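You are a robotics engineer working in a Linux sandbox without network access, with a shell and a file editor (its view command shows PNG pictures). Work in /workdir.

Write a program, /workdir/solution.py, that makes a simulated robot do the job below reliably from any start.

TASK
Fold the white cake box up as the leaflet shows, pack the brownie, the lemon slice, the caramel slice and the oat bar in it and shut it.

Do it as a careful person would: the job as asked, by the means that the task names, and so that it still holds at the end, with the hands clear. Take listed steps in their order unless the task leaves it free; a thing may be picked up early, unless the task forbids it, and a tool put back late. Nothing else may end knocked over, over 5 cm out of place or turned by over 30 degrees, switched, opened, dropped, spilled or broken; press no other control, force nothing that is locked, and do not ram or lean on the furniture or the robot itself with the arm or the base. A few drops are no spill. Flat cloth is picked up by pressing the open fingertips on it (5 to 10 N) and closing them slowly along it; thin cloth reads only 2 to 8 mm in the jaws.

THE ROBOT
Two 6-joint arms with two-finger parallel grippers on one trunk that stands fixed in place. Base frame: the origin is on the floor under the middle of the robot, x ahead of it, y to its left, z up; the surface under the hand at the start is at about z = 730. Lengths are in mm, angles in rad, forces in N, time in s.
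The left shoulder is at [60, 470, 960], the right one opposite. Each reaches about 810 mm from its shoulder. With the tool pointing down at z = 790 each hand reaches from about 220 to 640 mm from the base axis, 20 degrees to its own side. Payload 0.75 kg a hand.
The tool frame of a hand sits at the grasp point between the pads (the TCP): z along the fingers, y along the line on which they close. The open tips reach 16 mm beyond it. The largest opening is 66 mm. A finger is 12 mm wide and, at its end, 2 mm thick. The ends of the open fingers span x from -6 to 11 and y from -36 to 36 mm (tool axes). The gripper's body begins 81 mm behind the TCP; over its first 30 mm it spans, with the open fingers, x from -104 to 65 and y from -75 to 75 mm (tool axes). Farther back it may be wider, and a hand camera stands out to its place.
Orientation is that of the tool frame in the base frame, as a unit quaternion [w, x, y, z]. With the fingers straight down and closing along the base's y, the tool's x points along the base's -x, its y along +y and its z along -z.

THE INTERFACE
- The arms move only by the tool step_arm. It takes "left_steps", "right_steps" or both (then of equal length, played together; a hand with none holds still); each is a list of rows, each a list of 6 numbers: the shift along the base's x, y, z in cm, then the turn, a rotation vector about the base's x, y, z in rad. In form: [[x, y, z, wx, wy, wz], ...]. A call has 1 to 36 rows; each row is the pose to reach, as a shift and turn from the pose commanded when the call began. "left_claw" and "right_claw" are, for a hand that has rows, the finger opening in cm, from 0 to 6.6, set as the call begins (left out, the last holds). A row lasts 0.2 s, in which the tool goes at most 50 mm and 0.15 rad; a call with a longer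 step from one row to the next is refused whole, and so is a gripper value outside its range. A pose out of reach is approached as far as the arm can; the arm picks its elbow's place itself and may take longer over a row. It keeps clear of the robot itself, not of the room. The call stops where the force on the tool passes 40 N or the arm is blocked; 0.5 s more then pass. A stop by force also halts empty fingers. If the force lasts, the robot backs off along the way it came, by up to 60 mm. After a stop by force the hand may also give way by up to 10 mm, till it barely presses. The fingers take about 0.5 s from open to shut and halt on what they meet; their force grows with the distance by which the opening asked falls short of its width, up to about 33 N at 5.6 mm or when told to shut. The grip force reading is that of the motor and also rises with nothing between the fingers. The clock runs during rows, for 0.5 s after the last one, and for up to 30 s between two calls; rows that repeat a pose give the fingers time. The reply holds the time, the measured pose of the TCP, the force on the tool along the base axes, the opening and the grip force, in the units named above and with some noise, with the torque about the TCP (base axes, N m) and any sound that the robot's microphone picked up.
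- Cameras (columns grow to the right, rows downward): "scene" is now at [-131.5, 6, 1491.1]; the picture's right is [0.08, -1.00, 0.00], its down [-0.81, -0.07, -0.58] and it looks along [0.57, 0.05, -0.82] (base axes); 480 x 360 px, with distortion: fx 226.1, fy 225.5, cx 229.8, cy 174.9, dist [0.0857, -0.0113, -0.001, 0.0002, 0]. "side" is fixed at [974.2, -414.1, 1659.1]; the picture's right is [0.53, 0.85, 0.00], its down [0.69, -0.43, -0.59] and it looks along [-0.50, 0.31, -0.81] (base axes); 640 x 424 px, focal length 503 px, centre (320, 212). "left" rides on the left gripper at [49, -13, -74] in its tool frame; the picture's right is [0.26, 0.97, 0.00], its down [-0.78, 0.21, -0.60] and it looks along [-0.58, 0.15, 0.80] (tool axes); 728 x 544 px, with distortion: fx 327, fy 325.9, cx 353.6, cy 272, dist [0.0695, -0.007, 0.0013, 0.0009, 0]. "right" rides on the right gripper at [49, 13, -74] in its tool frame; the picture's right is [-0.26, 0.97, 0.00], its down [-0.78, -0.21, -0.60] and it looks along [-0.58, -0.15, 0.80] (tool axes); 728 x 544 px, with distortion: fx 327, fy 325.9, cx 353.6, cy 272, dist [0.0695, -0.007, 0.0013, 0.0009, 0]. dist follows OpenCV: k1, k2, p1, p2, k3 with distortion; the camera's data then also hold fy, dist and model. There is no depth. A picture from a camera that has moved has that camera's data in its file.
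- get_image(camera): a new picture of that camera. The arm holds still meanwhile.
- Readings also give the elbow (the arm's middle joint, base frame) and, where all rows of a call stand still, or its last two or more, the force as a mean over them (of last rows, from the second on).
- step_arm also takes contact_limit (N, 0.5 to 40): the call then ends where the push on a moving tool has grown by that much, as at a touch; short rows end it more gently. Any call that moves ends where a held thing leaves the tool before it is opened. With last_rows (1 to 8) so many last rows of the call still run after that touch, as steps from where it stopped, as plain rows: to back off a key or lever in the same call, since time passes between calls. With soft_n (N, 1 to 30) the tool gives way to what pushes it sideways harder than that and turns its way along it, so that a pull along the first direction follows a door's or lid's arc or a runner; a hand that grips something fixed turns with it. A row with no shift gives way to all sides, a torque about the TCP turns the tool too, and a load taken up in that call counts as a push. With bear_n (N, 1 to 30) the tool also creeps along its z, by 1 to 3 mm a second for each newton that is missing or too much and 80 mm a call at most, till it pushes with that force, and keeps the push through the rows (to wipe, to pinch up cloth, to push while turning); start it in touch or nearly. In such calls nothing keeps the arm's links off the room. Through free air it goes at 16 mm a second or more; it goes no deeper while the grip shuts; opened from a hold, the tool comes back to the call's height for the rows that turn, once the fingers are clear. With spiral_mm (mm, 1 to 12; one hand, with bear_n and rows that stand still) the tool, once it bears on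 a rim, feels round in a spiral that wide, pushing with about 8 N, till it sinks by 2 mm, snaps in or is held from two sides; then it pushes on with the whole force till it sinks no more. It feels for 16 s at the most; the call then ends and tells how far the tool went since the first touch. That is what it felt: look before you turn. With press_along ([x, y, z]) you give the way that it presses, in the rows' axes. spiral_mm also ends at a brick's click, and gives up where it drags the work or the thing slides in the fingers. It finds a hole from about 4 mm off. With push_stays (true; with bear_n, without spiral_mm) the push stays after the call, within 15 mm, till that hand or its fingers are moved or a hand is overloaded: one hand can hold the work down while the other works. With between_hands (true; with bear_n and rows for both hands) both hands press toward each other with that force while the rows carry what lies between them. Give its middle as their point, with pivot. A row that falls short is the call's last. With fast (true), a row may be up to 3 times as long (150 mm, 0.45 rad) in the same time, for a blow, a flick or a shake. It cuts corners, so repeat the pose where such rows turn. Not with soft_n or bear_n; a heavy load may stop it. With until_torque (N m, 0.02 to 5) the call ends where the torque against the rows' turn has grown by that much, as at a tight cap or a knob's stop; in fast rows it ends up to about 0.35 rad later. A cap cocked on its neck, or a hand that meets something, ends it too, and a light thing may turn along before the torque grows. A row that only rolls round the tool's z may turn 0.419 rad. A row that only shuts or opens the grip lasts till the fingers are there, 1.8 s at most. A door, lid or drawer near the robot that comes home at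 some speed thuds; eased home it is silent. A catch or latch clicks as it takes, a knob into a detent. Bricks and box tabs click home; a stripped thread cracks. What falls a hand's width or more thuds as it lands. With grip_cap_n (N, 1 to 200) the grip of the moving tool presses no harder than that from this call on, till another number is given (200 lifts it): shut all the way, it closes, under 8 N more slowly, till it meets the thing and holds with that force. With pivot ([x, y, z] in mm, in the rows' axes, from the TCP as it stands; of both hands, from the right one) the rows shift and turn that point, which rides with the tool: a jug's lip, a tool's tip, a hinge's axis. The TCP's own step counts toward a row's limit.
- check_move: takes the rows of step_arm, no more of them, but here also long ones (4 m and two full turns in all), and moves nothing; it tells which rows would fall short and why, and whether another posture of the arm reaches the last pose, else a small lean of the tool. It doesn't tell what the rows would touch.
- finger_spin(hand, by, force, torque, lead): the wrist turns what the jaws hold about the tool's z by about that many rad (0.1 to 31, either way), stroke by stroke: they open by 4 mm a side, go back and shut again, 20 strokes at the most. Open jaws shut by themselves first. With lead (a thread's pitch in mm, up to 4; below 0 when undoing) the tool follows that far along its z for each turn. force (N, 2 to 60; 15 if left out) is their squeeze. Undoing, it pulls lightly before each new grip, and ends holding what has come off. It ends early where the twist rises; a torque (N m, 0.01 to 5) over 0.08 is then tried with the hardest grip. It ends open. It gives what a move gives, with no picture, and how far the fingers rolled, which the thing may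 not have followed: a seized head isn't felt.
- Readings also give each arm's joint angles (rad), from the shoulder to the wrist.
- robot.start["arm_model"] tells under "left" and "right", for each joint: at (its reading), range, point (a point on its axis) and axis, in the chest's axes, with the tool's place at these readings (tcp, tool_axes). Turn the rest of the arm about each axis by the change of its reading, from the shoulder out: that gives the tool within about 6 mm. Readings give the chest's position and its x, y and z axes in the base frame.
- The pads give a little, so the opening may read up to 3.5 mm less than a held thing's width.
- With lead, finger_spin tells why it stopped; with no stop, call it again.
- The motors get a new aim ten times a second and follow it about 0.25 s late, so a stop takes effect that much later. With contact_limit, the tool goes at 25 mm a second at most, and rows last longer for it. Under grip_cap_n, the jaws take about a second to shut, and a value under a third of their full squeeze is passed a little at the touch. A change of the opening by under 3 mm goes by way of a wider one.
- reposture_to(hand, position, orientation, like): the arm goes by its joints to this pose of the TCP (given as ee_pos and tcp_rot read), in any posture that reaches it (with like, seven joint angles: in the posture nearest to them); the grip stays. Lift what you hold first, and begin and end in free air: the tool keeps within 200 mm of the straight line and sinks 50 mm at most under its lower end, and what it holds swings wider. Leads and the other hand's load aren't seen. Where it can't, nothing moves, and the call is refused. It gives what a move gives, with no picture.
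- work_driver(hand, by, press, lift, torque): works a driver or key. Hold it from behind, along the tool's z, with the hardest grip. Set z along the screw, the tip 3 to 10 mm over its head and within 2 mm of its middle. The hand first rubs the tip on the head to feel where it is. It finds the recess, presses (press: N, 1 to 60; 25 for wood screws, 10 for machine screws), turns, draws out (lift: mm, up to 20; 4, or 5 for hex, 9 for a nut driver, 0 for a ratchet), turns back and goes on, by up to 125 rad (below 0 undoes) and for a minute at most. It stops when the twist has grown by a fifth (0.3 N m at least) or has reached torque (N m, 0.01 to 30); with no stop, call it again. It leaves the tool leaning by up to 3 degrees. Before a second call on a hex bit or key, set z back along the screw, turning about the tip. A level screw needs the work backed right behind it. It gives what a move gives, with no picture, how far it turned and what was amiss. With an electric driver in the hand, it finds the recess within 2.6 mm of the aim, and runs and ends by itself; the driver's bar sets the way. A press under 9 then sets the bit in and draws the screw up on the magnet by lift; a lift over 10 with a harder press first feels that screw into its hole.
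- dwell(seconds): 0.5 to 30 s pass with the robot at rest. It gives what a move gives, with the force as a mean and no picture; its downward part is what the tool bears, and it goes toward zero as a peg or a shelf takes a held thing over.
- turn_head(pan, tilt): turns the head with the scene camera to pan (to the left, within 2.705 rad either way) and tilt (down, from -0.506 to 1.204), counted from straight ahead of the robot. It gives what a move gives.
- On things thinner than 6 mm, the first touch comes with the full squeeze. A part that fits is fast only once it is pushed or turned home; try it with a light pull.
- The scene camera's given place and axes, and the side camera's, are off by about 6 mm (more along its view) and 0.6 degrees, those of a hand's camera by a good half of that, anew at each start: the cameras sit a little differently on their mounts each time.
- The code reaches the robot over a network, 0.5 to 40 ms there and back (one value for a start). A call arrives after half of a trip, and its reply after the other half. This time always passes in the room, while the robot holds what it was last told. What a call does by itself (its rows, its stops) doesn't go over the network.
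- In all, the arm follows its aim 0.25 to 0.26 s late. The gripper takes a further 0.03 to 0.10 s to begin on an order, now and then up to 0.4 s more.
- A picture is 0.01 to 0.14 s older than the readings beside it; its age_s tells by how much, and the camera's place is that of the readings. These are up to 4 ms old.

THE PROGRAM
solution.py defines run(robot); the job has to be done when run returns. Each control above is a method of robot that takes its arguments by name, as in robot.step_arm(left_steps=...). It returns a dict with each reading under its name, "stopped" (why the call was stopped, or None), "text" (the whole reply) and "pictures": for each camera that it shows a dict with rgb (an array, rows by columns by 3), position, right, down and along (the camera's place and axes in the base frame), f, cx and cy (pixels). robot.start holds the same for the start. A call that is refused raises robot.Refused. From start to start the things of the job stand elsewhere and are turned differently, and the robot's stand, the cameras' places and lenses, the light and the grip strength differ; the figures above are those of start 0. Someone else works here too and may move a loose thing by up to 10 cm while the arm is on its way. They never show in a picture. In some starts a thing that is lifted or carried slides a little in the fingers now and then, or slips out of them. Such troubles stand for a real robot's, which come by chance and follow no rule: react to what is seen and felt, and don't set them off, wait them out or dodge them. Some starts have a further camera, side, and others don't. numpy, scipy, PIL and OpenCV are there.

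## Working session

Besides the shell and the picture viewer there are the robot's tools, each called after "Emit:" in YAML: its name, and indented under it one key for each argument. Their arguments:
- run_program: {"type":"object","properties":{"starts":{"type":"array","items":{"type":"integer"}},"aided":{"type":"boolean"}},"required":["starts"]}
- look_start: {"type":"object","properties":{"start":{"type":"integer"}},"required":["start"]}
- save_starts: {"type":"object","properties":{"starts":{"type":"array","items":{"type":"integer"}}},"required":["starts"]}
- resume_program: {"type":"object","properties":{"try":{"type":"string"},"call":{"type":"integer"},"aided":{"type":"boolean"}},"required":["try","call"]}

Start 0 reads:
time_s: 0.0
left_ee_pos: [358.6, 214.8, 1050.7]
left_tcp_rot: [-0.008, 0.002, 1.0, 0.007]
left_wrist_force: [-0.2, 0.3, -0.6]
left_torque: [-0.02, 0.05, -0.01]
left_width: 66.1
left_grip_force: 0.0
left_joint angles: [0.707, 0.127, 0.0, 1.442, 0.0, 1.593, 0.703]
left_elbow: [133.8, 409.2, 1251.1]
right_ee_pos: [346.0, -63.0, 973.5]
right_tcp_rot: [-0.007, -0.003, 1.0, -0.01]
right_wrist_force: [-0.8, -0.3, 0.4]
right_torque: [0.01, -0.03, 0.04]
right_width: 66.0
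right_grip_force: 0.0
right_joint angles: [0.958, 0.529, 0.0, 1.093, 0.0, 1.545, 0.953]
right_elbow: [176.1, -304.5, 1189.2]
chest position: [0.2, -0.2, 960.0]
chest axes: [[1.0, 0.0, 0.0], [0.0, 1.0, 0.0], [0.0, 0.0, 1.0]]
head pan, tilt: [0.08, 0.956]
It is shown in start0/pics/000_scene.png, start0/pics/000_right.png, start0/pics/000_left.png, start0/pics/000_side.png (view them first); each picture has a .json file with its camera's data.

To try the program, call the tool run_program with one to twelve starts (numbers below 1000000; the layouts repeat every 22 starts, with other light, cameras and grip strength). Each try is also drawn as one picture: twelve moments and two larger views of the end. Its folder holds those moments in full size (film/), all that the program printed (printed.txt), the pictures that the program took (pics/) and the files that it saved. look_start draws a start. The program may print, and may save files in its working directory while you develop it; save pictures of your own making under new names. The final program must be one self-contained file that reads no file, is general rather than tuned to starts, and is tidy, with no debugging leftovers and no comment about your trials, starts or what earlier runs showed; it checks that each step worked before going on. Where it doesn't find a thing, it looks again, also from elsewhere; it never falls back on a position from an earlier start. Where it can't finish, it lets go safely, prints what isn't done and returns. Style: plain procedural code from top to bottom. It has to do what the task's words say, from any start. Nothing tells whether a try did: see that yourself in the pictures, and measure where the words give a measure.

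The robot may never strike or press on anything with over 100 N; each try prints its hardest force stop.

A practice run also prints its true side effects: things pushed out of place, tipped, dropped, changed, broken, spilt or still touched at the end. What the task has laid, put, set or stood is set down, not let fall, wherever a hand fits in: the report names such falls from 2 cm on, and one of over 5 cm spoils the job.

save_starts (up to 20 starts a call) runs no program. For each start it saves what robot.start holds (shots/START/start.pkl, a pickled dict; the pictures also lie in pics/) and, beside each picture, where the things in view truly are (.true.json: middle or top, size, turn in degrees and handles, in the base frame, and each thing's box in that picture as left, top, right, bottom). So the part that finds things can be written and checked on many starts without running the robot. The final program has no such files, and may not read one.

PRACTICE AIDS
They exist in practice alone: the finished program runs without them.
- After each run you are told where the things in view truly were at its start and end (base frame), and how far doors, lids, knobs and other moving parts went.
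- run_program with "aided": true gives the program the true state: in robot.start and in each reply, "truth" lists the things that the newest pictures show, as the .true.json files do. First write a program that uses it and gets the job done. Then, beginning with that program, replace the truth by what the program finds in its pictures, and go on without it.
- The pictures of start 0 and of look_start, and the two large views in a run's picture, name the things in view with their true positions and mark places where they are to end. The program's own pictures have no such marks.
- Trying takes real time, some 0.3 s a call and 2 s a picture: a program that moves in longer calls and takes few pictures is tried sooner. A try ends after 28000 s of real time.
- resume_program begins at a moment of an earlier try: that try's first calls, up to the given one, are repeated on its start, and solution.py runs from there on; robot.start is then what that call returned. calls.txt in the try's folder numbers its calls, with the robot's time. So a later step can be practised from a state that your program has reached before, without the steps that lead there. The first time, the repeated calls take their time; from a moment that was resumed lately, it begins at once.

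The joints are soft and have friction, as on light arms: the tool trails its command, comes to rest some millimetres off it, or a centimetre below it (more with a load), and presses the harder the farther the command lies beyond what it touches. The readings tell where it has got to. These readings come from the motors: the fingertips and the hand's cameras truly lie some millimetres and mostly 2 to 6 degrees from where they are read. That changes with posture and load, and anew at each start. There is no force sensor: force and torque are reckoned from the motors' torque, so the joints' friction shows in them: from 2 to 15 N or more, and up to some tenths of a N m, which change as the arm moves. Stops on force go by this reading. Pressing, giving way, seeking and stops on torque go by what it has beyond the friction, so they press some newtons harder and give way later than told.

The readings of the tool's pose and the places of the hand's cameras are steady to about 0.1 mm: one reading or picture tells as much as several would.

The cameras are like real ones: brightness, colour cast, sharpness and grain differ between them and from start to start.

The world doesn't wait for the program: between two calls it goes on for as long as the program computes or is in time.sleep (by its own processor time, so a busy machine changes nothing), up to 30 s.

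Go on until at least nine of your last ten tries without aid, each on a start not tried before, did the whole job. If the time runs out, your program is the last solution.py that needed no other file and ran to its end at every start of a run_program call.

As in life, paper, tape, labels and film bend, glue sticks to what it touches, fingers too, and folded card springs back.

```bash
cd /workdir && ls -laR . | head -50 && cat start0/pics/*.json; nproc; free -g; python3 -V
```

```text
.:
total 16
drwxr-xr-x  4 agent agent 4096 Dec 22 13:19 .
drwxr-xr-x 22 root  root  4096 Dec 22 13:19 ..
drwxr-xr-x  2 agent agent 4096 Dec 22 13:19 pics
drwxr-xr-x  3 agent agent 4096 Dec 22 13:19 start0

./pics:
total 8
drwxr-xr-x 2 agent agent 4096 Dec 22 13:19 .
drwxr-xr-x 4 agent agent 4096 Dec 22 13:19 ..

./start0:
total 12
drwxr-xr-x 3 agent agent 4096 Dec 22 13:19 .
drwxr-xr-x 4 agent agent 4096 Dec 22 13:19 ..
drwxr-xr-x 2 agent agent 4096 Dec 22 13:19 pics

./start0/pics:
total 1504
drwxr-xr-x 2 agent agent   4096 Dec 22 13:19 .
drwxr-xr-x 3 agent agent   4096 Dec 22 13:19 ..
-rw-r--r-- 1 agent agent    270 Jan  1  1970 000_left.json
-rw-r--r-- 1 agent agent 480048 Jan  1  1970 000_left.png
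-rw-r--r-- 1 agent agent    275 Jan  1  1970 000_right.json
-rw-r--r-- 1 agent agent 430994 Jan  1  1970 000_right.png
-rw-r--r-- 1 agent agent    271 Jan  1  1970 000_scene.json
-rw-r--r-- 1 agent agent 222867 Jan  1  1970 000_scene.png
-rw-r--r-- 1 agent agent    194 Jan  1  1970 000_side.json
-rw-r--r-- 1 agent agent 372094 Jan  1  1970 000_side.png
{"position": [311.3, 200.9, 1125.0], "right": [-0.254, 0.9671, 0.0165], "down": [0.7851, 0.1962, 0.5875], "along": [0.565, 0.1621, -0.809], "f": 327.0, "cx": 353.6, "cy": 272.0, "fy": 325.9, "dist": [0.0695, -0.007, 0.0013, 0.0009, 0], "model": "radial", "age_s": 0.077}{"position": [297.7, -48.7, 1048.1], "right": [0.2501, 0.9679, -0.0231], "down": [0.7852, -0.1887, 0.5899], "along": [0.5666, -0.1657, -0.8072], "f": 327.0, "cx": 353.6, "cy": 272.0, "fy": 325.9, "dist": [0.0695, -0.007, 0.0013, 0.0009, 0], "model": "radial", "age_s": 0.073}{"position": [-131.5, 6.0, 1491.1], "right": [0.0797, -0.9968, 0.0], "down": [-0.8142, -0.0651, -0.5769], "along": [0.575, 0.046, -0.8168], "f": 226.1, "cx": 229.8, "cy": 174.9, "fy": 225.5, "dist": [0.0857, -0.0113, -0.001, 0.0002, 0], "model": "radial", "age_s": 0.094}{"position": [974.2, -414.1, 1659.1], "right": [0.5295, 0.8483, 0.0], "down": [0.6877, -0.4292, -0.5855], "along": [-0.4967, 0.31, -0.8107], "f": 502.7, "cx": 320.0, "cy": 212.0, "age_s": 0.068}2
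               total        used        free      shared  buff/cache   available
Mem:               3           0           3           0           0           3
Swap:              0           0           0
Python 3.13.15
```

View /workdir/start0/pics/000_scene.png

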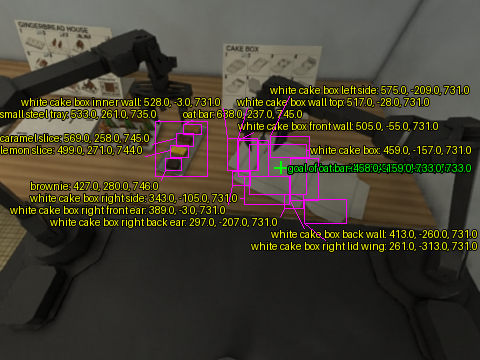

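View /workdir/start0/pics/000_right.png

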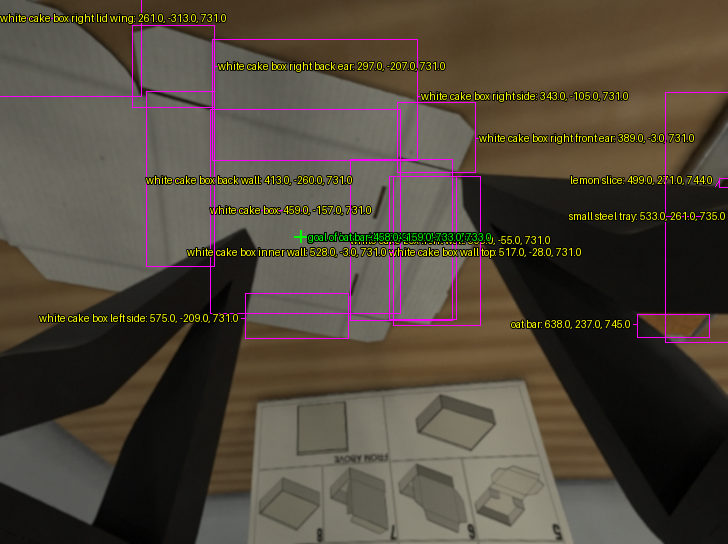

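View /workdir/start0/pics/000_left.png

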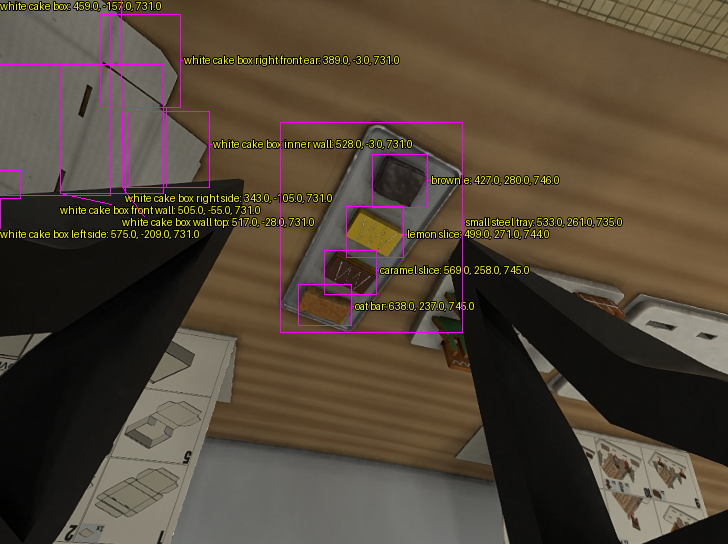

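View /workdir/start0/pics/000_side.png

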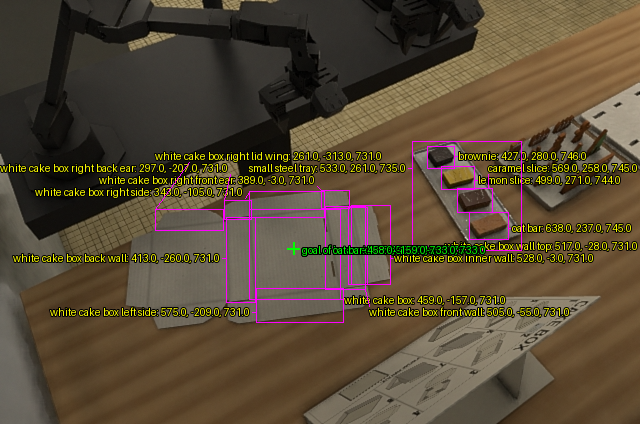

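Emit:
save_starts:
  starts: [0,1,2,3,4,5,6,7,8,9,10,11]

```text
shots/0: start.pkl, pics/000_scene.true.json, pics/000_right.true.json, pics/000_left.true.json, pics/000_side.true.json
shots/1: start.pkl, pics/000_scene.true.json, pics/000_right.true.json, pics/000_left.true.json, pics/000_side.true.json
shots/2: start.pkl, pics/000_scene.true.json, pics/000_right.true.json, pics/000_left.true.json, pics/000_side.true.json
shots/3: start.pkl, pics/000_scene.true.json, pics/000_right.true.json, pics/000_left.true.json, pics/000_side.true.json
shots/4: start.pkl, pics/000_scene.true.json, pics/000_right.true.json, pics/000_left.true.json, pics/000_side.true.json
shots/5: start.pkl, pics/000_scene.true.json, pics/000_right.true.json, pics/000_left.true.json, pics/000_side.true.json
shots/6: start.pkl, pics/000_scene.true.json, pics/000_right.true.json, pics/000_left.true.json, pics/000_side.true.json
shots/7: start.pkl, pics/000_scene.true.json, pics/000_right.true.json, pics/000_left.true.json, pics/000_side.true.json
shots/8: start.pkl, pics/000_scene.true.json, pics/000_right.true.json, pics/000_left.true.json, pics/000_side.true.json
shots/9: start.pkl, pics/000_scene.true.json, pics/000_right.true.json, pics/000_left.true.json, pics/000_side.true.json
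shots/10: start.pkl, pics/000_scene.true.json, pics/000_right.true.json, pics/000_left.true.json, pics/000_side.true.json
shots/11: start.pkl, pics/000_scene.true.json, pics/000_right.true.json, pics/000_left.true.json, pics/000_side.true.json
```

```bash
cd /workdir && ls -R shots/0 && python3 -c "
import pickle,json
s=pickle.load(open('shots/0/start.pkl','rb'))
for k,v in s.items():
    if k=='pictures':
        for c,p in v.items(): print(c,{a:(b if a!='rgb' else b.shape) for a,b in p.items()})
    else: print(k,v)
"; cat shots/0/pics/000_scene.true.json; echo; cat shots/0/pics/000_side.true.json
```

```text
shots/0:
pics
start.pkl

shots/0/pics:
000_left.json
000_left.png
000_left.true.json
000_right.json
000_right.png
000_right.true.json
000_scene.json
000_scene.png
000_scene.true.json
000_side.json
000_side.png
000_side.true.json
stopped None
text time_s: 0.0
left_ee_pos: [358.6, 214.8, 1050.7]
left_tcp_rot: [-0.008, 0.002, 1.0, 0.007]
left_wrist_force: [-0.2, 0.3, -0.6]
left_torque: [-0.02, 0.05, -0.01]
left_width: 66.1
left_grip_force: 0.0
left_joint angles: [0.707, 0.127, 0.0, 1.442, 0.0, 1.593, 0.703]
left_elbow: [133.8, 409.2, 1251.1]
right_ee_pos: [346.0, -63.0, 973.5]
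right_tcp_rot: [-0.007, -0.003, 1.0, -0.01]
right_wrist_force: [-0.8, -0.3, 0.4]
right_torque: [0.01, -0.03, 0.04]
right_width: 66.0
right_grip_force: 0.0
right_joint angles: [0.958, 0.529, 0.0, 1.093, 0.0, 1.545, 0.953]
right_elbow: [176.1, -304.5, 1189.2]
chest position: [0.2, -0.2, 960.0]
chest axes: [[1.0, 0.0, 0.0], [0.0, 1.0, 0.0], [0.0, 0.0, 1.0]]
head pan, tilt: [0.08, 0.956]
time_s 0.0
left_ee_pos [358.6, 214.8, 1050.7]
left_tcp_rot [-0.008, 0.002, 1.0, 0.007]
left_wrist_force [-0.2, 0.3, -0.6]
left_torque [-0.02, 0.05, -0.01]
left_width 66.1
left_grip_force 0.0
left_joint angles [0.707, 0.127, 0.0, 1.442, 0.0, 1.593, 0.703]
left_elbow [133.8, 409.2, 1251.1]
right_ee_pos [346.0, -63.0, 973.5]
right_tcp_rot [-0.007, -0.003, 1.0, -0.01]
right_wrist_force [-0.8, -0.3, 0.4]
right_torque [0.01, -0.03, 0.04]
right_width 66.0
right_grip_force 0.0
right_joint angles [0.958, 0.529, 0.0, 1.093, 0.0, 1.545, 0.953]
right_elbow [176.1, -304.5, 1189.2]
chest position [0.2, -0.2, 960.0]
chest axes [[1.0, 0.0, 0.0], [0.0, 1.0, 0.0], [0.0, 0.0, 1.0]]
head pan, tilt [0.08, 0.956]
scene {'position': array([-131.5,    6. , 1491.1]), 'right': array([ 0.0797, -0.9968,  0.    ]), 'down': array([-0.8142, -0.0651, -0.5769]), 'along': array([ 0.575 ,  0.046 , -0.8168]), 'f': 226.1, 'cx': 229.8, 'cy': 174.9, 'fy': 225.5, 'dist': array([ 0.0857, -0.0113, -0.001 ,  0.0002,  0.    ]), 'model': 'radial', 'age_s': 0.094, 'rgb': (360, 480, 3)}
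right {'position': array([ 297.7,  -48.7, 1048.1]), 'right': array([ 0.2501,  0.9679, -0.0231]), 'down': array([ 0.7852, -0.1887,  0.5899]), 'along': array([ 0.5666, -0.1657, -0.8072]), 'f': 327.0, 'cx': 353.6, 'cy': 272.0, 'fy': 325.9, 'dist': array([ 0.0695, -0.007 ,  0.0013,  0.0009,  0.    ]), 'model': 'radial', 'age_s': 0.073, 'rgb': (544, 728, 3)}
left {'position': array([ 311.3,  200.9, 1125. ]), 'right': array([-0.254 ,  0.9671,  0.0165]), 'down': array([0.7851, 0.1962, 0.5875]), 'along': array([ 0.565 ,  0.1621, -0.809 ]), 'f': 327.0, 'cx': 353.6, 'cy': 272.0, 'fy': 325.9, 'dist': array([ 0.0695, -0.007 ,  0.0013,  0.0009,  0.    ]), 'model': 'radial', 'age_s': 0.077, 'rgb': (544, 728, 3)}
side {'position': array([ 974.2, -414.1, 1659.1]), 'right': array([0.5295, 0.8483, 0.    ]), 'down': array([ 0.6877, -0.4292, -0.5855]), 'along': array([-0.4967,  0.31  , -0.8107]), 'f': 502.7, 'cx': 320.0, 'cy': 212.0, 'age_s': 0.068, 'rgb': (424, 640, 3)}
arm_model {'left': {'at': [0.70703, 0.12741, 0.0, 1.44199, 0.00087, 1.59366, 0.70319], 'range': [[-3.05433, 3.05433], [-1.81514, 1.22173], [0.0, 0.0], [0.03491, 3.10669], [-3.05433, 3.05433], [-1.8326, 2.19911], [-3.05433, 3.05433]], 'point': [[60.0, 470.0, -48.0], [60.0, 470.0, 0.0], [60.0, 470.0, 0.0], [133.9, 406.9, 290.0], [286.0, 277.0, 290.3], [362.0, 212.0, 290.4], [360.2, 213.4, 185.7]], 'axis': [[0.0, 0.0, -1.0], [0.6495, 0.7603, 0.0], [0.0, 0.0, 0.0], [0.6495, 0.7603, 0.0], [-0.7603, 0.6495, -0.0014], [0.6495, 0.7603, -0.0008], [0.0168, -0.0132, 0.9998]], 'slides': [False, False, False, False, False, False, False], 'tcp': [358.7, 214.7, 90.7], 'tool_axes': [[-0.9999, 0.0029, 0.016], [0.0031, 0.9999, 0.0132], [-0.016, 0.0132, -0.9998]]}, 'right': {'at': [0.95801, 0.52936, 0.0, 1.0931, 0.0007, 1.54462, 0.95208], 'range':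 [[-3.05433, 3.05433], [-1.81514, 1.22173], [0.0, 0.0], [0.03491, 3.10669], [-3.05433, 3.05433], [-1.8326, 2.19911], [-3.05433, 3.05433]], 'point': [[60.0, -470.0, -48.1], [60.0, -470.0, 0.0], [60.0, -470.0, 0.0], [176.7, -304.0, 228.9], [291.6, -140.6, 218.5], [349.0, -58.9, 213.4], [347.4, -61.1, 108.7]], 'axis': [[0.0, 0.0, 1.0], [-0.8181, 0.5751, 0.0], [0.0, 0.0, 0.0], [-0.8181, 0.5751, 0.0], [0.5743, 0.817, -0.0516], [-0.8181, 0.5751, 0.0007], [-0.0153, -0.0205, -0.9997]], 'slides': [False, False, False, False, False, False, False], 'tcp': [346.0, -63.0, 13.7], 'tool_axes': [[-0.9999, -0.005, 0.0146], [-0.0052, 0.9998, -0.0204], [-0.0145, -0.0205, -0.9997]]}}
{"time_s": 0.0, "things": [{"name": "white cake box", "centre": [459.0, -157.0, 731.0], "size": [203.0, 173.0, 3.0], "yaw": 156.0, "tilt": 0, "foot_top_z": [730.0, 733.0], "box": [249, 144, 306, 194]}, {"name": "brownie", "centre": [427.0, 280.0, 746.0], "size": [52.0, 42.0, 24.0], "yaw": -99.0, "tilt": 0, "foot_top_z": [734.0, 758.0], "box": [165, 158, 181, 170]}, {"name": "white cake box inside", "top": [458.0, -159.0, 733.0], "size": [176.0, 136.0], "yaw": 156.0}, {"name": "lemon slice", "centre": [499.0, 271.0, 744.0], "size": [64.0, 38.0, 21.0], "yaw": -104.0, "tilt": 0, "foot_top_z": [734.0, 755.0], "box": [170, 145, 188, 157]}, {"name": "caramel slice", "centre": [569.0, 258.0, 745.0], "size": [64.0, 38.0, 22.0], "yaw": -106.0, "tilt": 0, "foot_top_z": [734.0, 756.0], "box": [176, 133, 193, 146]}, {"name": "oat bar", "centre": [638.0, 237.0, 745.0], "size": [75.0, 38.0, 22.0], "yaw": -100.0, "tilt": 0, "foot_top_z": [734.0, 756.0], "box": [183, 124, 201, 134]}, {"name": "white cake box right side", "centre": [343.0, -105.0, 731.0], "moves": "turns", "axis": [0.41, 0.91, 0.0], "pivot": [366.0, -116.0, 731.0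], "now": 0.0, "shut_open": [90.0, 0.0], "box": [244, 176, 289, 204]}, {"name": "white cake box right front ear", "centre": [389.0, -3.0, 731.0], "handles": [[402.0, 16.0, 731.0]], "moves": "turns", "axis": [0.91, -0.41, 0.0], "pivot": [376.0, -29.0, 731.0], "now": -0.0, "shut_open": [90.0, 0.0], "box": [232, 171, 250, 185]}, {"name": "white cake box right back ear", "centre": [297.0, -207.0, 731.0], "handles": [[292.0, -229.0, 731.0]], "moves": "turns", "axis": [-0.91, 0.41, 0.0], "pivot": [308.0, -181.0, 731.0], "now": 0.0, "shut_open": [90.0, 0.0], "box": [284, 194, 303, 208]}, {"name": "white cake box front wall", "centre": [505.0, -55.0, 731.0], "moves": "turns", "axis": [0.91, -0.41, 0.0], "pivot": [494.0, -78.0, 731.0], "now": -0.0, "shut_open": [90.0, 0.0], "box": [238, 140, 268, 176]}, {"name": "white cake box wall top", "centre": [517.0, -28.0, 731.0], "moves": "turns", "axis": [0.91, -0.41, 0.0], "pivot": [515.0, -32.0, 731.0], "now": -0.0, "shut_open": [90.0, 0.0], "box": [237, 140, 258, 170]}, {"name": "white cake box inner wall", "centre": [528.0, -3.0, 731.0], "handles": [[535.0, 13.0, 731.0]], "moves": "turns", "axis": [0.91, -0.41, 0.0], "pivot": [518.0, -26.0, 731.0], "now": -0.0, "shut_open": [90.0, 0.0], "box": [227, 138, 257, 170]}, {"name": "white cake box back wall", "centre": [413.0, -260.0, 731.0], "moves": "turns", "axis": [-0.91, 0.41, 0.0], "pivot": [423.0, -236.0, 731.0], "now": -0.0, "shut_open": [90.0, 0.0], "box": [290, 158, 318, 200]}, {"name": "white cake box right lid wing", "centre": [261.0, -313.0, 731.0], "handles": [[243.0, -317.0, 731.0]], "moves": "turns", "axis": [0.41, 0.91, 0.0], "pivot": [281.0, -318.0, 731.0], "now": 0.0, "shut_open": [90.0, 0.0], "box": [304, 199, 346, 223]}, {"name": "white cake box left side", "centre": [575.0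, -209.0, 731.0], "moves": "turns", "axis": [-0.41, -0.91, 0.0], "pivot": [552.0, -199.0, 731.0], "now": 0.0, "shut_open": [90.0, 0.0], "box": [270, 136, 309, 157]}, {"name": "small steel tray", "centre": [533.0, 261.0, 735.0], "size": [125.0, 300.0, 10.0], "yaw": -102.0, "tilt": 0, "foot_top_z": [730.0, 740.0], "box": [155, 121, 207, 176]}]}
{"time_s": 0.0, "things": [{"name": "white cake box", "centre": [459.0, -157.0, 731.0], "size": [203.0, 173.0, 3.0], "yaw": 156.0, "tilt": 0, "foot_top_z": [730.0, 733.0], "box": [249, 209, 340, 299]}, {"name": "brownie", "centre": [427.0, 280.0, 746.0], "size": [52.0, 42.0, 24.0], "yaw": -99.0, "tilt": 0, "foot_top_z": [734.0, 758.0], "box": [427, 146, 454, 168]}, {"name": "white cake box inside", "top": [458.0, -159.0, 733.0], "size": [176.0, 136.0], "yaw": 156.0}, {"name": "lemon slice", "centre": [499.0, 271.0, 744.0], "size": [64.0, 38.0, 21.0], "yaw": -104.0, "tilt": 0, "foot_top_z": [734.0, 755.0], "box": [441, 166, 474, 189]}, {"name": "caramel slice", "centre": [569.0, 258.0, 745.0], "size": [64.0, 38.0, 22.0], "yaw": -106.0, "tilt": 0, "foot_top_z": [734.0, 756.0], "box": [457, 188, 492, 212]}, {"name": "oat bar", "centre": [638.0, 237.0, 745.0], "size": [75.0, 38.0, 22.0], "yaw": -100.0, "tilt": 0, "foot_top_z": [734.0, 756.0], "box": [469, 212, 508, 239]}, {"name": "white cake box right side", "centre": [343.0, -105.0, 731.0], "moves": "turns", "axis": [0.41, 0.91, 0.0], "pivot": [366.0, -116.0, 731.0], "now": 0.0, "shut_open": [90.0, 0.0], "box": [249, 191, 324, 217]}, {"name": "white cake box right front ear", "centre": [389.0, -3.0, 731.0], "handles": [[402.0, 16.0, 731.0]], "moves": "turns", "axis": [0.91, -0.41, 0.0], "pivot": [376.0, -29.0, 731.0], "now": -0.0, "shut_open": [90.0, 0.0], "box": [321, 190, 349, 208]},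 {"name": "white cake box right back ear", "centre": [297.0, -207.0, 731.0], "handles": [[292.0, -229.0, 731.0]], "moves": "turns", "axis": [-0.91, 0.41, 0.0], "pivot": [308.0, -181.0, 731.0], "now": 0.0, "shut_open": [90.0, 0.0], "box": [224, 200, 251, 219]}, {"name": "white cake box front wall", "centre": [505.0, -55.0, 731.0], "moves": "turns", "axis": [0.91, -0.41, 0.0], "pivot": [494.0, -78.0, 731.0], "now": -0.0, "shut_open": [90.0, 0.0], "box": [325, 206, 365, 289]}, {"name": "white cake box wall top", "centre": [517.0, -28.0, 731.0], "moves": "turns", "axis": [0.91, -0.41, 0.0], "pivot": [515.0, -32.0, 731.0], "now": -0.0, "shut_open": [90.0, 0.0], "box": [348, 207, 367, 284]}, {"name": "white cake box inner wall", "centre": [528.0, -3.0, 731.0], "handles": [[535.0, 13.0, 731.0]], "moves": "turns", "axis": [0.91, -0.41, 0.0], "pivot": [518.0, -26.0, 731.0], "now": -0.0, "shut_open": [90.0, 0.0], "box": [351, 205, 390, 284]}, {"name": "white cake box back wall", "centre": [413.0, -260.0, 731.0], "moves": "turns", "axis": [-0.91, 0.41, 0.0], "pivot": [423.0, -236.0, 731.0], "now": -0.0, "shut_open": [90.0, 0.0], "box": [226, 217, 255, 302]}, {"name": "white cake box right lid wing", "centre": [261.0, -313.0, 731.0], "handles": [[243.0, -317.0, 731.0]], "moves": "turns", "axis": [0.41, 0.91, 0.0], "pivot": [281.0, -318.0, 731.0], "now": 0.0, "shut_open": [90.0, 0.0], "box": [155, 209, 223, 230]}, {"name": "white cake box left side", "centre": [575.0, -209.0, 731.0], "moves": "turns", "axis": [-0.41, -0.91, 0.0], "pivot": [552.0, -199.0, 731.0], "now": 0.0, "shut_open": [90.0, 0.0], "box": [256, 288, 343, 322]}, {"name": "small steel tray", "centre": [533.0, 261.0, 735.0], "size": [125.0, 300.0, 10.0], "yaw": -102.0, "tilt": 0, "foot_top_z": [730.0, 740.0], "box": [412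, 141, 521, 250]}]}
```

```bash
cd /workdir && python3 -c "
import pickle,json,glob
from PIL import Image
import numpy as np
ims=[]
for i in range(12):
    s=pickle.load(open(f'shots/{i}/start.pkl','rb'))
    T={}
    for f in glob.glob(f'shots/{i}/pics/*.true.json'):
        for t in json.load(open(f))['things']: T[t['name']]=t
    print(i,list(s['pictures']),s['left_ee_pos'],s['right_ee_pos'],s['head pan, tilt'],s['chest position'])
    for n,t in T.items():
        if 'size' in t: print('   ',n,t.get('centre',t.get('top')),t['size'],t['yaw'])
    print('    ',[n.replace('white cake box ','') for n in T if 'size' not in T[n]])
    ims.append(s['pictures']['scene']['rgb'])
Image.fromarray(np.vstack([np.hstack(ims[i*4:i*4+4]) for i in range(3)])).save('pics/scenes.png')
"

```

```text
0 ['scene', 'right', 'left', 'side'] [358.6, 214.8, 1050.7] [346.0, -63.0, 973.5] [0.08, 0.956] [0.2, -0.2, 960.0]
    white cake box [459.0, -157.0, 731.0] [203.0, 173.0, 3.0] 156.0
    brownie [427.0, 280.0, 746.0] [52.0, 42.0, 24.0] -99.0
    white cake box inside [458.0, -159.0, 733.0] [176.0, 136.0] 156.0
    lemon slice [499.0, 271.0, 744.0] [64.0, 38.0, 21.0] -104.0
    caramel slice [569.0, 258.0, 745.0] [64.0, 38.0, 22.0] -106.0
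    oat bar [638.0, 237.0, 745.0] [75.0, 38.0, 22.0] -100.0
    small steel tray [533.0, 261.0, 735.0] [125.0, 300.0, 10.0] -102.0
     ['right side', 'right front ear', 'right back ear', 'front wall', 'wall top', 'inner wall', 'back wall', 'right lid wing', 'left side']
1 ['scene', 'right', 'left', 'side'] [336.0, 325.1, 1042.7] [285.3, -33.0, 932.4] [0.295, 0.792] [-0.0, -0.2, 959.9]
    white cake box [436.0, -12.0, 731.0] [203.0, 173.0, 3.0] -164.0
    brownie [588.0, 304.0, 746.0] [52.0, 42.0, 24.0] 105.0
    white cake box inside [436.0, -13.0, 733.0] [176.0, 136.0] -164.0
    lemon slice [519.0, 283.0, 744.0] [64.0, 38.0, 21.0] 100.0
    caramel slice [448.0, 266.0, 745.0] [64.0, 38.0, 22.0] 98.0
    oat bar [377.0, 258.0, 745.0] [75.0, 38.0, 22.0] 104.0
     ['right side', 'right front ear', 'right back ear', 'front wall', 'wall top', 'back wall', 'inner wall', 'right lid wing', 'left side', 'lid']
2 ['scene', 'right', 'left', 'side'] [358.5, 352.3, 1058.6] [344.1, -73.0, 960.0] [0.353, 1.094] [-0.2, -0.0, 960.0]
    white cake box [279.0, -75.0, 731.0] [203.0, 173.0, 3.0] 172.0
    brownie [284.0, 217.0, 746.0] [52.0, 42.0, 24.0] -106.0
    white cake box inside [279.0, -76.0, 733.0] [176.0, 136.0] 172.0
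    lemon slice [354.0, 201.0, 744.0] [64.0, 38.0, 21.0] -111.0
    caramel slice [423.0, 180.0, 745.0] [64.0, 38.0, 22.0] -113.0
    oat bar [489.0, 151.0, 745.0] [75.0, 38.0, 22.0] -107.0
    chimney biscuit [418.0, 428.0, 766.0] [42.0, 8.0, 60.0] -90.0
    forked tree biscuit [466.0, 428.0, 776.0] [56.0, 8.0, 79.0] -90.0
     ['left side', 'front wall', 'left front ear', 'wall top', 'back wall', 'left back ear', 'inner wall', 'lid']
3 ['scene', 'right', 'left', 'side'] [402.6, 311.5, 1015.5] [349.8, -36.2, 1015.0] [-0.106, 0.934] [-0.0, -0.1, 960.1]
    white cake box [353.0, -83.0, 731.0] [203.0, 173.0, 3.0] 158.0
    brownie [730.0, 280.0, 746.0] [52.0, 42.0, 24.0] 89.0
    white cake box inside [353.0, -84.0, 733.0] [176.0, 136.0] 158.0
    lemon slice [657.0, 278.0, 744.0] [64.0, 38.0, 21.0] 84.0
    caramel slice [585.0, 281.0, 745.0] [64.0, 38.0, 22.0] 82.0
    oat bar [514.0, 293.0, 745.0] [75.0, 38.0, 22.0] 88.0
    chimney biscuit [468.0, 478.0, 766.0] [42.0, 8.0, 60.0] -90.0
    forked tree biscuit [516.0, 478.0, 776.0] [56.0, 8.0, 79.0] -90.0
     ['front wall', 'wall top', 'right side', 'right front ear', 'inner wall', 'left side', 'back wall', 'left front ear']
4 ['scene', 'right', 'left', 'side'] [315.5, 160.6, 1033.4] [345.4, -65.9, 968.8] [0.302, 0.894] [-0.1, -0.1, 960.1]
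    white cake box [439.0, -146.0, 731.0] [203.0, 173.0, 3.0] -169.0
    brownie [649.0, 217.0, 746.0] [52.0, 42.0, 24.0] 89.0
    white cake box inside [439.0, -148.0, 733.0] [176.0, 136.0] -169.0
    lemon slice [577.0, 215.0, 744.0] [64.0, 38.0, 21.0] 84.0
    caramel slice [505.0, 218.0, 745.0] [64.0, 38.0, 22.0] 82.0
    oat bar [433.0, 231.0, 745.0] [75.0, 38.0, 22.0] 88.0
     ['right front ear', 'front wall', 'wall top', 'inner wall', 'right side', 'left front ear', 'right back ear', 'back wall', 'left side', 'left back ear']
5 ['scene', 'right', 'left', 'side'] [344.4, 301.2, 1039.0] [286.2, -1.8, 932.4] [0.127, 1.08] [0.0, -0.1, 960.2]
    white cake box [353.0, -62.0, 731.0] [203.0, 173.0, 3.0] 163.0
    brownie [521.0, 229.0, 746.0] [52.0, 42.0, 24.0] 60.0
    white cake box inside [353.0, -63.0, 733.0] [176.0, 136.0] 163.0
    lemon slice [457.0, 262.0, 744.0] [64.0, 38.0, 21.0] 55.0
    caramel slice [395.0, 299.0, 745.0] [64.0, 38.0, 22.0] 53.0
    oat bar [338.0, 344.0, 745.0] [75.0, 38.0, 22.0] 59.0
    small steel tray [428.0, 284.0, 735.0] [125.0, 300.0, 10.0] 57.0
     ['right side', 'right front ear', 'front wall', 'wall top', 'inner wall', 'right back ear', 'back wall', 'left side', 'left front ear']
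6 ['scene', 'right', 'left', 'side'] [334.6, 250.9, 1059.1] [284.7, -42.3, 933.0] [-0.089, 1.07] [0.2, -0.1, 960.0]
    white cake box [361.0, -170.0, 731.0] [203.0, 173.0, 3.0] 178.0
    brownie [424.0, 247.0, 746.0] [52.0, 42.0, 24.0] -77.0
    white cake box inside [361.0, -172.0, 733.0] [176.0, 136.0] 178.0
    lemon slice [494.0, 266.0, 744.0] [64.0, 38.0, 21.0] -82.0
    caramel slice [564.0, 280.0, 745.0] [64.0, 38.0, 22.0] -84.0
    oat bar [636.0, 285.0, 745.0] [75.0, 38.0, 22.0] -78.0
    chimney biscuit [468.0, 428.0, 766.0] [42.0, 8.0, 60.0] -90.0
     ['right front ear', 'front wall', 'wall top', 'inner wall', 'right side', 'left front ear', 'right back ear', 'left side', 'back wall']
7 ['scene', 'right', 'left', 'side'] [427.8, 269.0, 1017.9] [347.7, -50.1, 965.4] [-0.072, 0.878] [0.1, -0.1, 960.1]
    white cake box [398.0, -101.0, 731.0] [203.0, 173.0, 3.0] -169.0
    brownie [562.0, 240.0, 746.0] [52.0, 42.0, 24.0] 106.0
    white cake box inside [398.0, -103.0, 733.0] [176.0, 136.0] -169.0
    lemon slice [494.0, 217.0, 744.0] [64.0, 38.0, 21.0] 101.0
    caramel slice [424.0, 198.0, 745.0] [64.0, 38.0, 22.0] 99.0
    oat bar [352.0, 189.0, 745.0] [75.0, 38.0, 22.0] 105.0
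    small steel tray [458.0, 211.0, 735.0] [125.0, 300.0, 10.0] 103.0
     ['front wall', 'wall top', 'right front ear', 'right side', 'inner wall', 'left front ear', 'left side', 'back wall', 'right back ear']
8 ['scene', 'right', 'left', 'side'] [413.7, 341.3, 992.2] [343.9, -74.2, 994.7] [0.141, 1.038] [0.0, -0.1, 960.0]
    white cake box [343.0, -67.0, 731.0] [203.0, 173.0, 3.0] -163.0
    brownie [534.0, 229.0, 746.0] [52.0, 42.0, 24.0] 98.0
    white cake box inside [343.0, -69.0, 733.0] [176.0, 136.0] -163.0
    lemon slice [463.0, 215.0, 744.0] [64.0, 38.0, 21.0] 93.0
    caramel slice [391.0, 206.0, 745.0] [64.0, 38.0, 22.0] 91.0
    oat bar [319.0, 206.0, 745.0] [75.0, 38.0, 22.0] 97.0
    chimney biscuit [468.0, 478.0, 766.0] [42.0, 8.0, 60.0] -90.0
    forked tree biscuit [564.0, 478.0, 776.0] [56.0, 8.0, 79.0] -90.0
    small steel tray [426.0, 215.0, 735.0] [125.0, 300.0, 10.0] 95.0
     ['back wall', 'front wall', 'right side', 'left side', 'wall top', 'right back ear']
9 ['scene', 'right', 'left', 'side'] [330.5, 255.5, 1045.3] [287.2, -8.4, 1049.7] [0.278, 0.922] [-0.1, -0.2, 959.9]
    white cake box [414.0, -52.0, 731.0] [203.0, 173.0, 3.0] -152.0
    brownie [322.0, 229.0, 746.0] [52.0, 42.0, 24.0] -72.0
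    white cake box inside [415.0, -53.0, 733.0] [176.0, 136.0] -152.0
    lemon slice [389.0, 255.0, 744.0] [64.0, 38.0, 21.0] -77.0
    caramel slice [458.0, 275.0, 745.0] [64.0, 38.0, 22.0] -79.0
    oat bar [529.0, 288.0, 745.0] [75.0, 38.0, 22.0] -73.0
    small steel tray [425.0, 261.0, 735.0] [125.0, 300.0, 10.0] -75.0
    chimney biscuit [468.0, 428.0, 766.0] [42.0, 8.0, 60.0] -90.0
    forked tree biscuit [516.0, 428.0, 776.0] [56.0, 8.0, 79.0] -90.0
     ['right front ear', 'front wall', 'wall top', 'right side', 'inner wall', 'left front ear', 'right back ear']
10 ['scene', 'right', 'left', 'side'] [436.2, 314.5, 1036.3] [277.3, -80.8, 1037.0] [-0.093, 0.763] [0.0, 0.1, 960.1]
    white cake box [402.0, -186.0, 731.0] [203.0, 173.0, 3.0] -163.0
    brownie [299.0, 357.0, 746.0] [52.0, 42.0, 24.0] -163.0
    white cake box inside [403.0, -188.0, 733.0] [176.0, 136.0] -163.0
    lemon slice [323.0, 289.0, 744.0] [64.0, 38.0, 21.0] -168.0
    caramel slice [342.0, 219.0, 745.0] [64.0, 38.0, 22.0] -170.0
    oat bar [353.0, 148.0, 745.0] [75.0, 38.0, 22.0] -164.0
    chimney biscuit [468.0, 428.0, 766.0] [42.0, 8.0, 60.0] -90.0
    forked tree biscuit [564.0, 428.0, 776.0] [56.0, 8.0, 79.0] -90.0
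    small steel tray [329.0, 253.0, 735.0] [125.0, 300.0, 10.0] -166.0
    snowman biscuit [516.0, 513.0, 775.0] [40.0, 8.0, 78.0] -90.0
     ['right front ear', 'wall top', 'front wall', 'inner wall', 'right side']
11 ['scene', 'right', 'left', 'side'] [338.1, 345.5, 998.5] [349.0, -32.2, 952.1] [-0.005, 0.785] [0.0, -0.1, 960.2]
    white cake box [416.0, 4.0, 731.0] [203.0, 173.0, 3.0] 170.0
    brownie [530.0, 255.0, 746.0] [52.0, 42.0, 24.0] 85.0
    white cake box inside [415.0, 2.0, 733.0] [176.0, 136.0] 170.0
    lemon slice [457.0, 259.0, 744.0] [64.0, 38.0, 21.0] 80.0
    caramel slice [386.0, 267.0, 745.0] [64.0, 38.0, 22.0] 78.0
    oat bar [316.0, 285.0, 745.0] [75.0, 38.0, 22.0] 84.0
    chimney biscuit [468.0, 428.0, 766.0] [42.0, 8.0, 60.0] -90.0
    small steel tray [422.0, 267.0, 735.0] [125.0, 300.0, 10.0] 82.0
     ['right side', 'back wall', 'right back ear', 'front wall', 'right front ear', 'lid', 'right lid wing', 'left side']
```

View /workdir/pics/scenes.png

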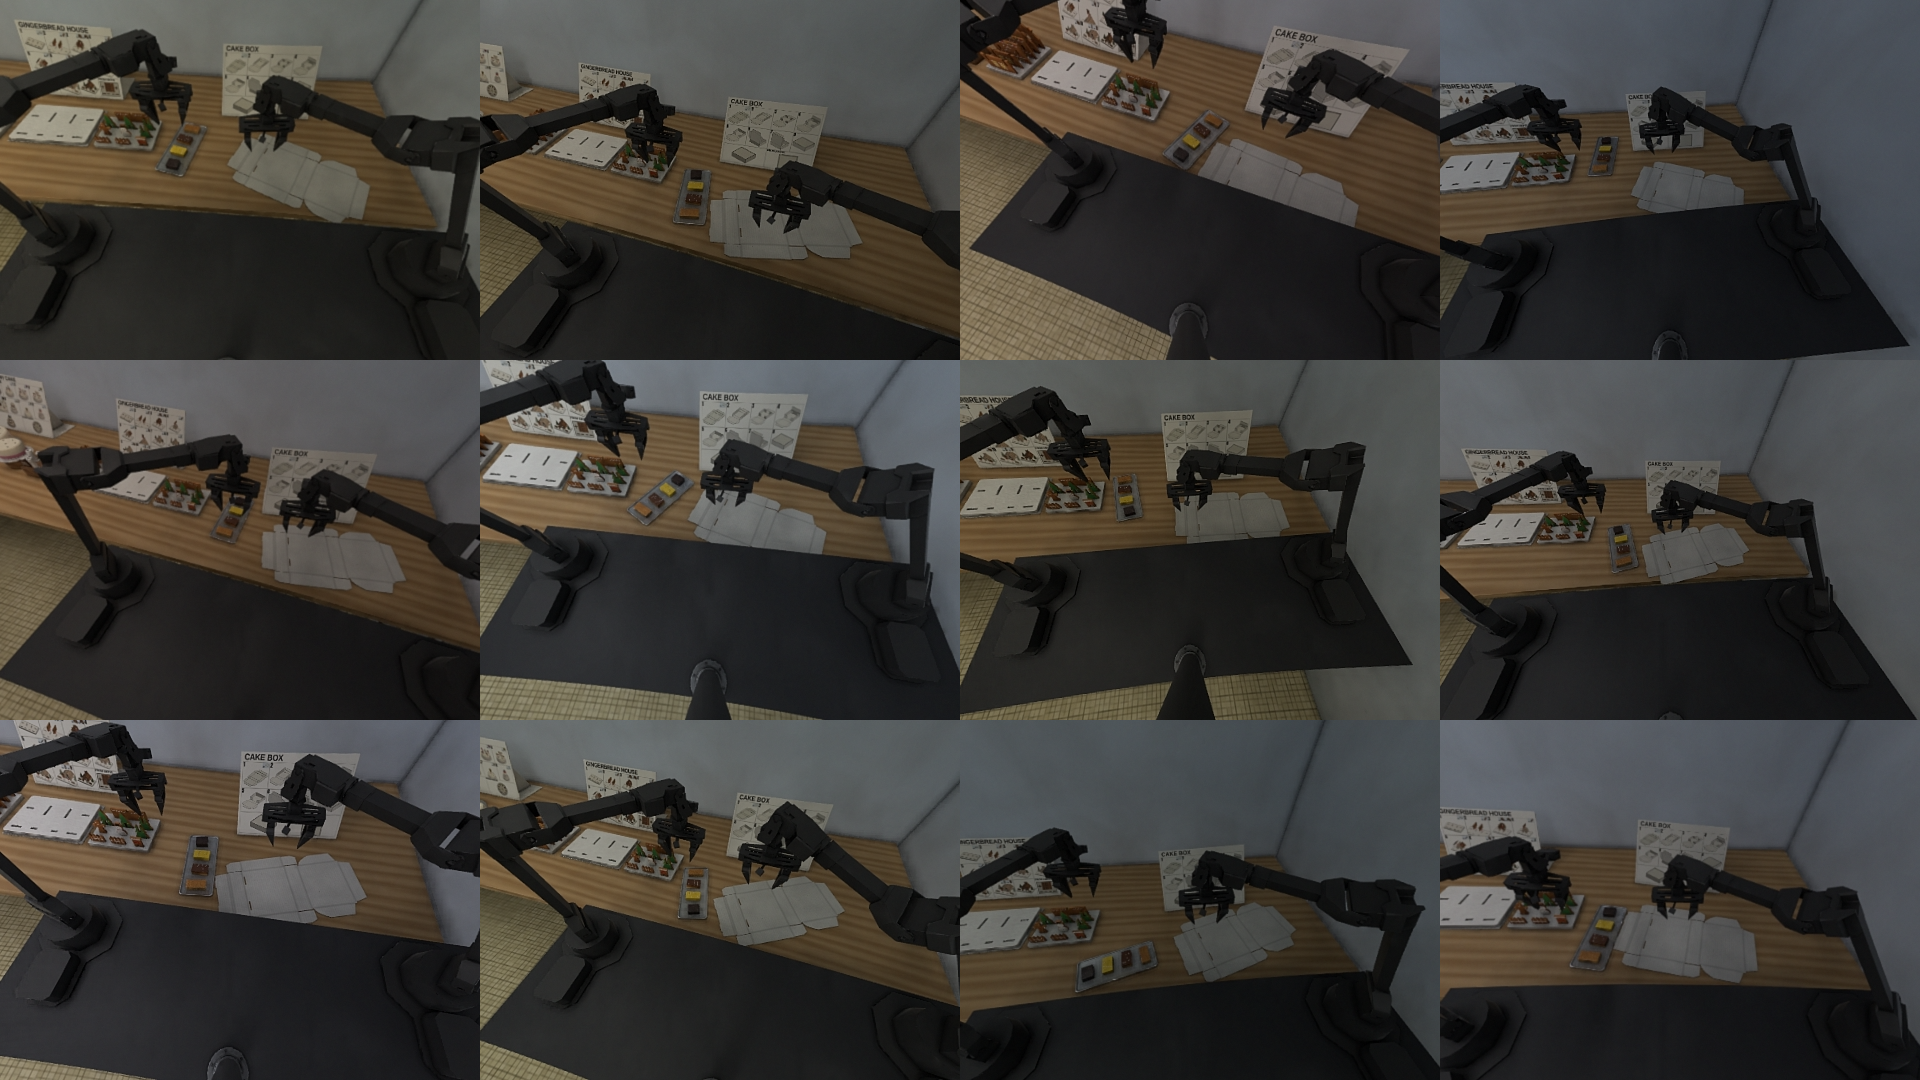

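Emit:
save_starts:
  starts: [12,13,14,15,16,17,18,19,20,21]

```text
shots/12: start.pkl, pics/000_scene.true.json, pics/000_right.true.json, pics/000_left.true.json, pics/000_side.true.json
shots/13: start.pkl, pics/000_scene.true.json, pics/000_right.true.json, pics/000_left.true.json, pics/000_side.true.json
shots/14: start.pkl, pics/000_scene.true.json, pics/000_right.true.json, pics/000_left.true.json, pics/000_side.true.json
shots/15: start.pkl, pics/000_scene.true.json, pics/000_right.true.json, pics/000_left.true.json, pics/000_side.true.json
shots/16: start.pkl, pics/000_scene.true.json, pics/000_right.true.json, pics/000_left.true.json, pics/000_side.true.json
shots/17: start.pkl, pics/000_scene.true.json, pics/000_right.true.json, pics/000_left.true.json, pics/000_side.true.json
shots/18: start.pkl, pics/000_scene.true.json, pics/000_right.true.json, pics/000_left.true.json, pics/000_side.true.json
shots/19: start.pkl, pics/000_scene.true.json, pics/000_right.true.json, pics/000_left.true.json, pics/000_side.true.json
shots/20: start.pkl, pics/000_scene.true.json, pics/000_right.true.json, pics/000_left.true.json, pics/000_side.true.json
shots/21: start.pkl, pics/000_scene.true.json, pics/000_right.true.json, pics/000_left.true.json, pics/000_side.true.json
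```

```bash
cd /workdir && python3 -c "
import pickle,json,glob
from PIL import Image
import numpy as np
ims=[]
for i in range(22):
    s=pickle.load(open(f'shots/{i}/start.pkl','rb'))
    T={}
    for f in glob.glob(f'shots/{i}/pics/*.true.json'):
        for t in json.load(open(f))['things']: T[t['name']]=t
    print(i,len(s['pictures']),[(T[n]['centre'][:2],T[n]['yaw']) for n in ['white cake box','brownie','oat bar'] if n in T], T['white cake box']['size'],T['white cake box']['foot_top_z'])
    ims.append(s['pictures']['side']['rgb'] if 'side' in s['pictures'] else np.zeros((424,640,3),np.uint8))
Image.fromarray(np.vstack([np.hstack(ims[i*3:i*3+3]) for i in range(3)])).save('pics/sides.png')
Image.fromarray(np.vstack([np.hstack(ims[12+i*3:12+i*3+3]) for i in range(3)])).save('pics/sides2.png')
"

```

```text
0 4 [([459.0, -157.0], 156.0), ([427.0, 280.0], -99.0), ([638.0, 237.0], -100.0)] [203.0, 173.0, 3.0] [730.0, 733.0]
1 4 [([436.0, -12.0], -164.0), ([588.0, 304.0], 105.0), ([377.0, 258.0], 104.0)] [203.0, 173.0, 3.0] [730.0, 733.0]
2 4 [([279.0, -75.0], 172.0), ([284.0, 217.0], -106.0), ([489.0, 151.0], -107.0)] [203.0, 173.0, 3.0] [730.0, 733.0]
3 4 [([353.0, -83.0], 158.0), ([730.0, 280.0], 89.0), ([514.0, 293.0], 88.0)] [203.0, 173.0, 3.0] [730.0, 733.0]
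4 4 [([439.0, -146.0], -169.0), ([649.0, 217.0], 89.0), ([433.0, 231.0], 88.0)] [203.0, 173.0, 3.0] [730.0, 733.0]
5 4 [([353.0, -62.0], 163.0), ([521.0, 229.0], 60.0), ([338.0, 344.0], 59.0)] [203.0, 173.0, 3.0] [730.0, 733.0]
6 4 [([361.0, -170.0], 178.0), ([424.0, 247.0], -77.0), ([636.0, 285.0], -78.0)] [203.0, 173.0, 3.0] [730.0, 733.0]
7 4 [([398.0, -101.0], -169.0), ([562.0, 240.0], 106.0), ([352.0, 189.0], 105.0)] [203.0, 173.0, 3.0] [730.0, 733.0]
8 4 [([343.0, -67.0], -163.0), ([534.0, 229.0], 98.0), ([319.0, 206.0], 97.0)] [203.0, 173.0, 3.0] [730.0, 733.0]
9 4 [([414.0, -52.0], -152.0), ([322.0, 229.0], -72.0), ([529.0, 288.0], -73.0)] [203.0, 173.0, 3.0] [730.0, 733.0]
10 4 [([402.0, -186.0], -163.0), ([299.0, 357.0], -163.0), ([353.0, 148.0], -164.0)] [203.0, 173.0, 3.0] [730.0, 733.0]
11 4 [([416.0, 4.0], 170.0), ([530.0, 255.0], 85.0), ([316.0, 285.0], 84.0)] [203.0, 173.0, 3.0] [730.0, 733.0]
12 4 [([413.0, -114.0], -161.0), ([475.0, 212.0], 73.0), ([272.0, 285.0], 72.0)] [203.0, 173.0, 3.0] [730.0, 733.0]
13 4 [([426.0, -54.0], -171.0), ([276.0, 260.0], -93.0), ([491.0, 239.0], -94.0)] [203.0, 173.0, 3.0] [730.0, 733.0]
14 4 [([338.0, -112.0], -171.0), ([503.0, 244.0], 107.0), ([294.0, 190.0], 106.0)] [203.0, 173.0, 3.0] [730.0, 733.0]
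15 4 [([396.0, -79.0], 161.0), ([269.0, 283.0], -95.0), ([483.0, 257.0], -96.0)] [203.0, 173.0, 3.0] [730.0, 733.0]
16 4 [([351.0, -55.0], 166.0), ([683.0, 221.0], 96.0), ([467.0, 206.0], 95.0)] [203.0, 173.0, 3.0] [730.0, 733.0]
17 4 [([491.0, -210.0], -171.0), ([571.0, 222.0], 120.0), ([380.0, 122.0], 119.0)] [203.0, 173.0, 3.0] [730.0, 733.0]
18 4 [([422.0, -206.0], -174.0), ([382.0, 136.0], -92.0), ([597.0, 120.0], -93.0)] [203.0, 173.0, 3.0] [730.0, 733.0]
19 4 [([393.0, -79.0], -157.0), ([345.0, 219.0], -89.0), ([561.0, 211.0], -90.0)] [203.0, 173.0, 3.0] [730.0, 733.0]
20 4 [([418.0, -88.0], 173.0), ([426.0, 234.0], -83.0), ([641.0, 250.0], -84.0)] [203.0, 173.0, 3.0] [730.0, 733.0]
21 4 [([482.0, -128.0], -174.0), ([419.0, 217.0], -69.0), ([624.0, 285.0], -70.0)] [203.0, 173.0, 3.0] [730.0, 733.0]
```

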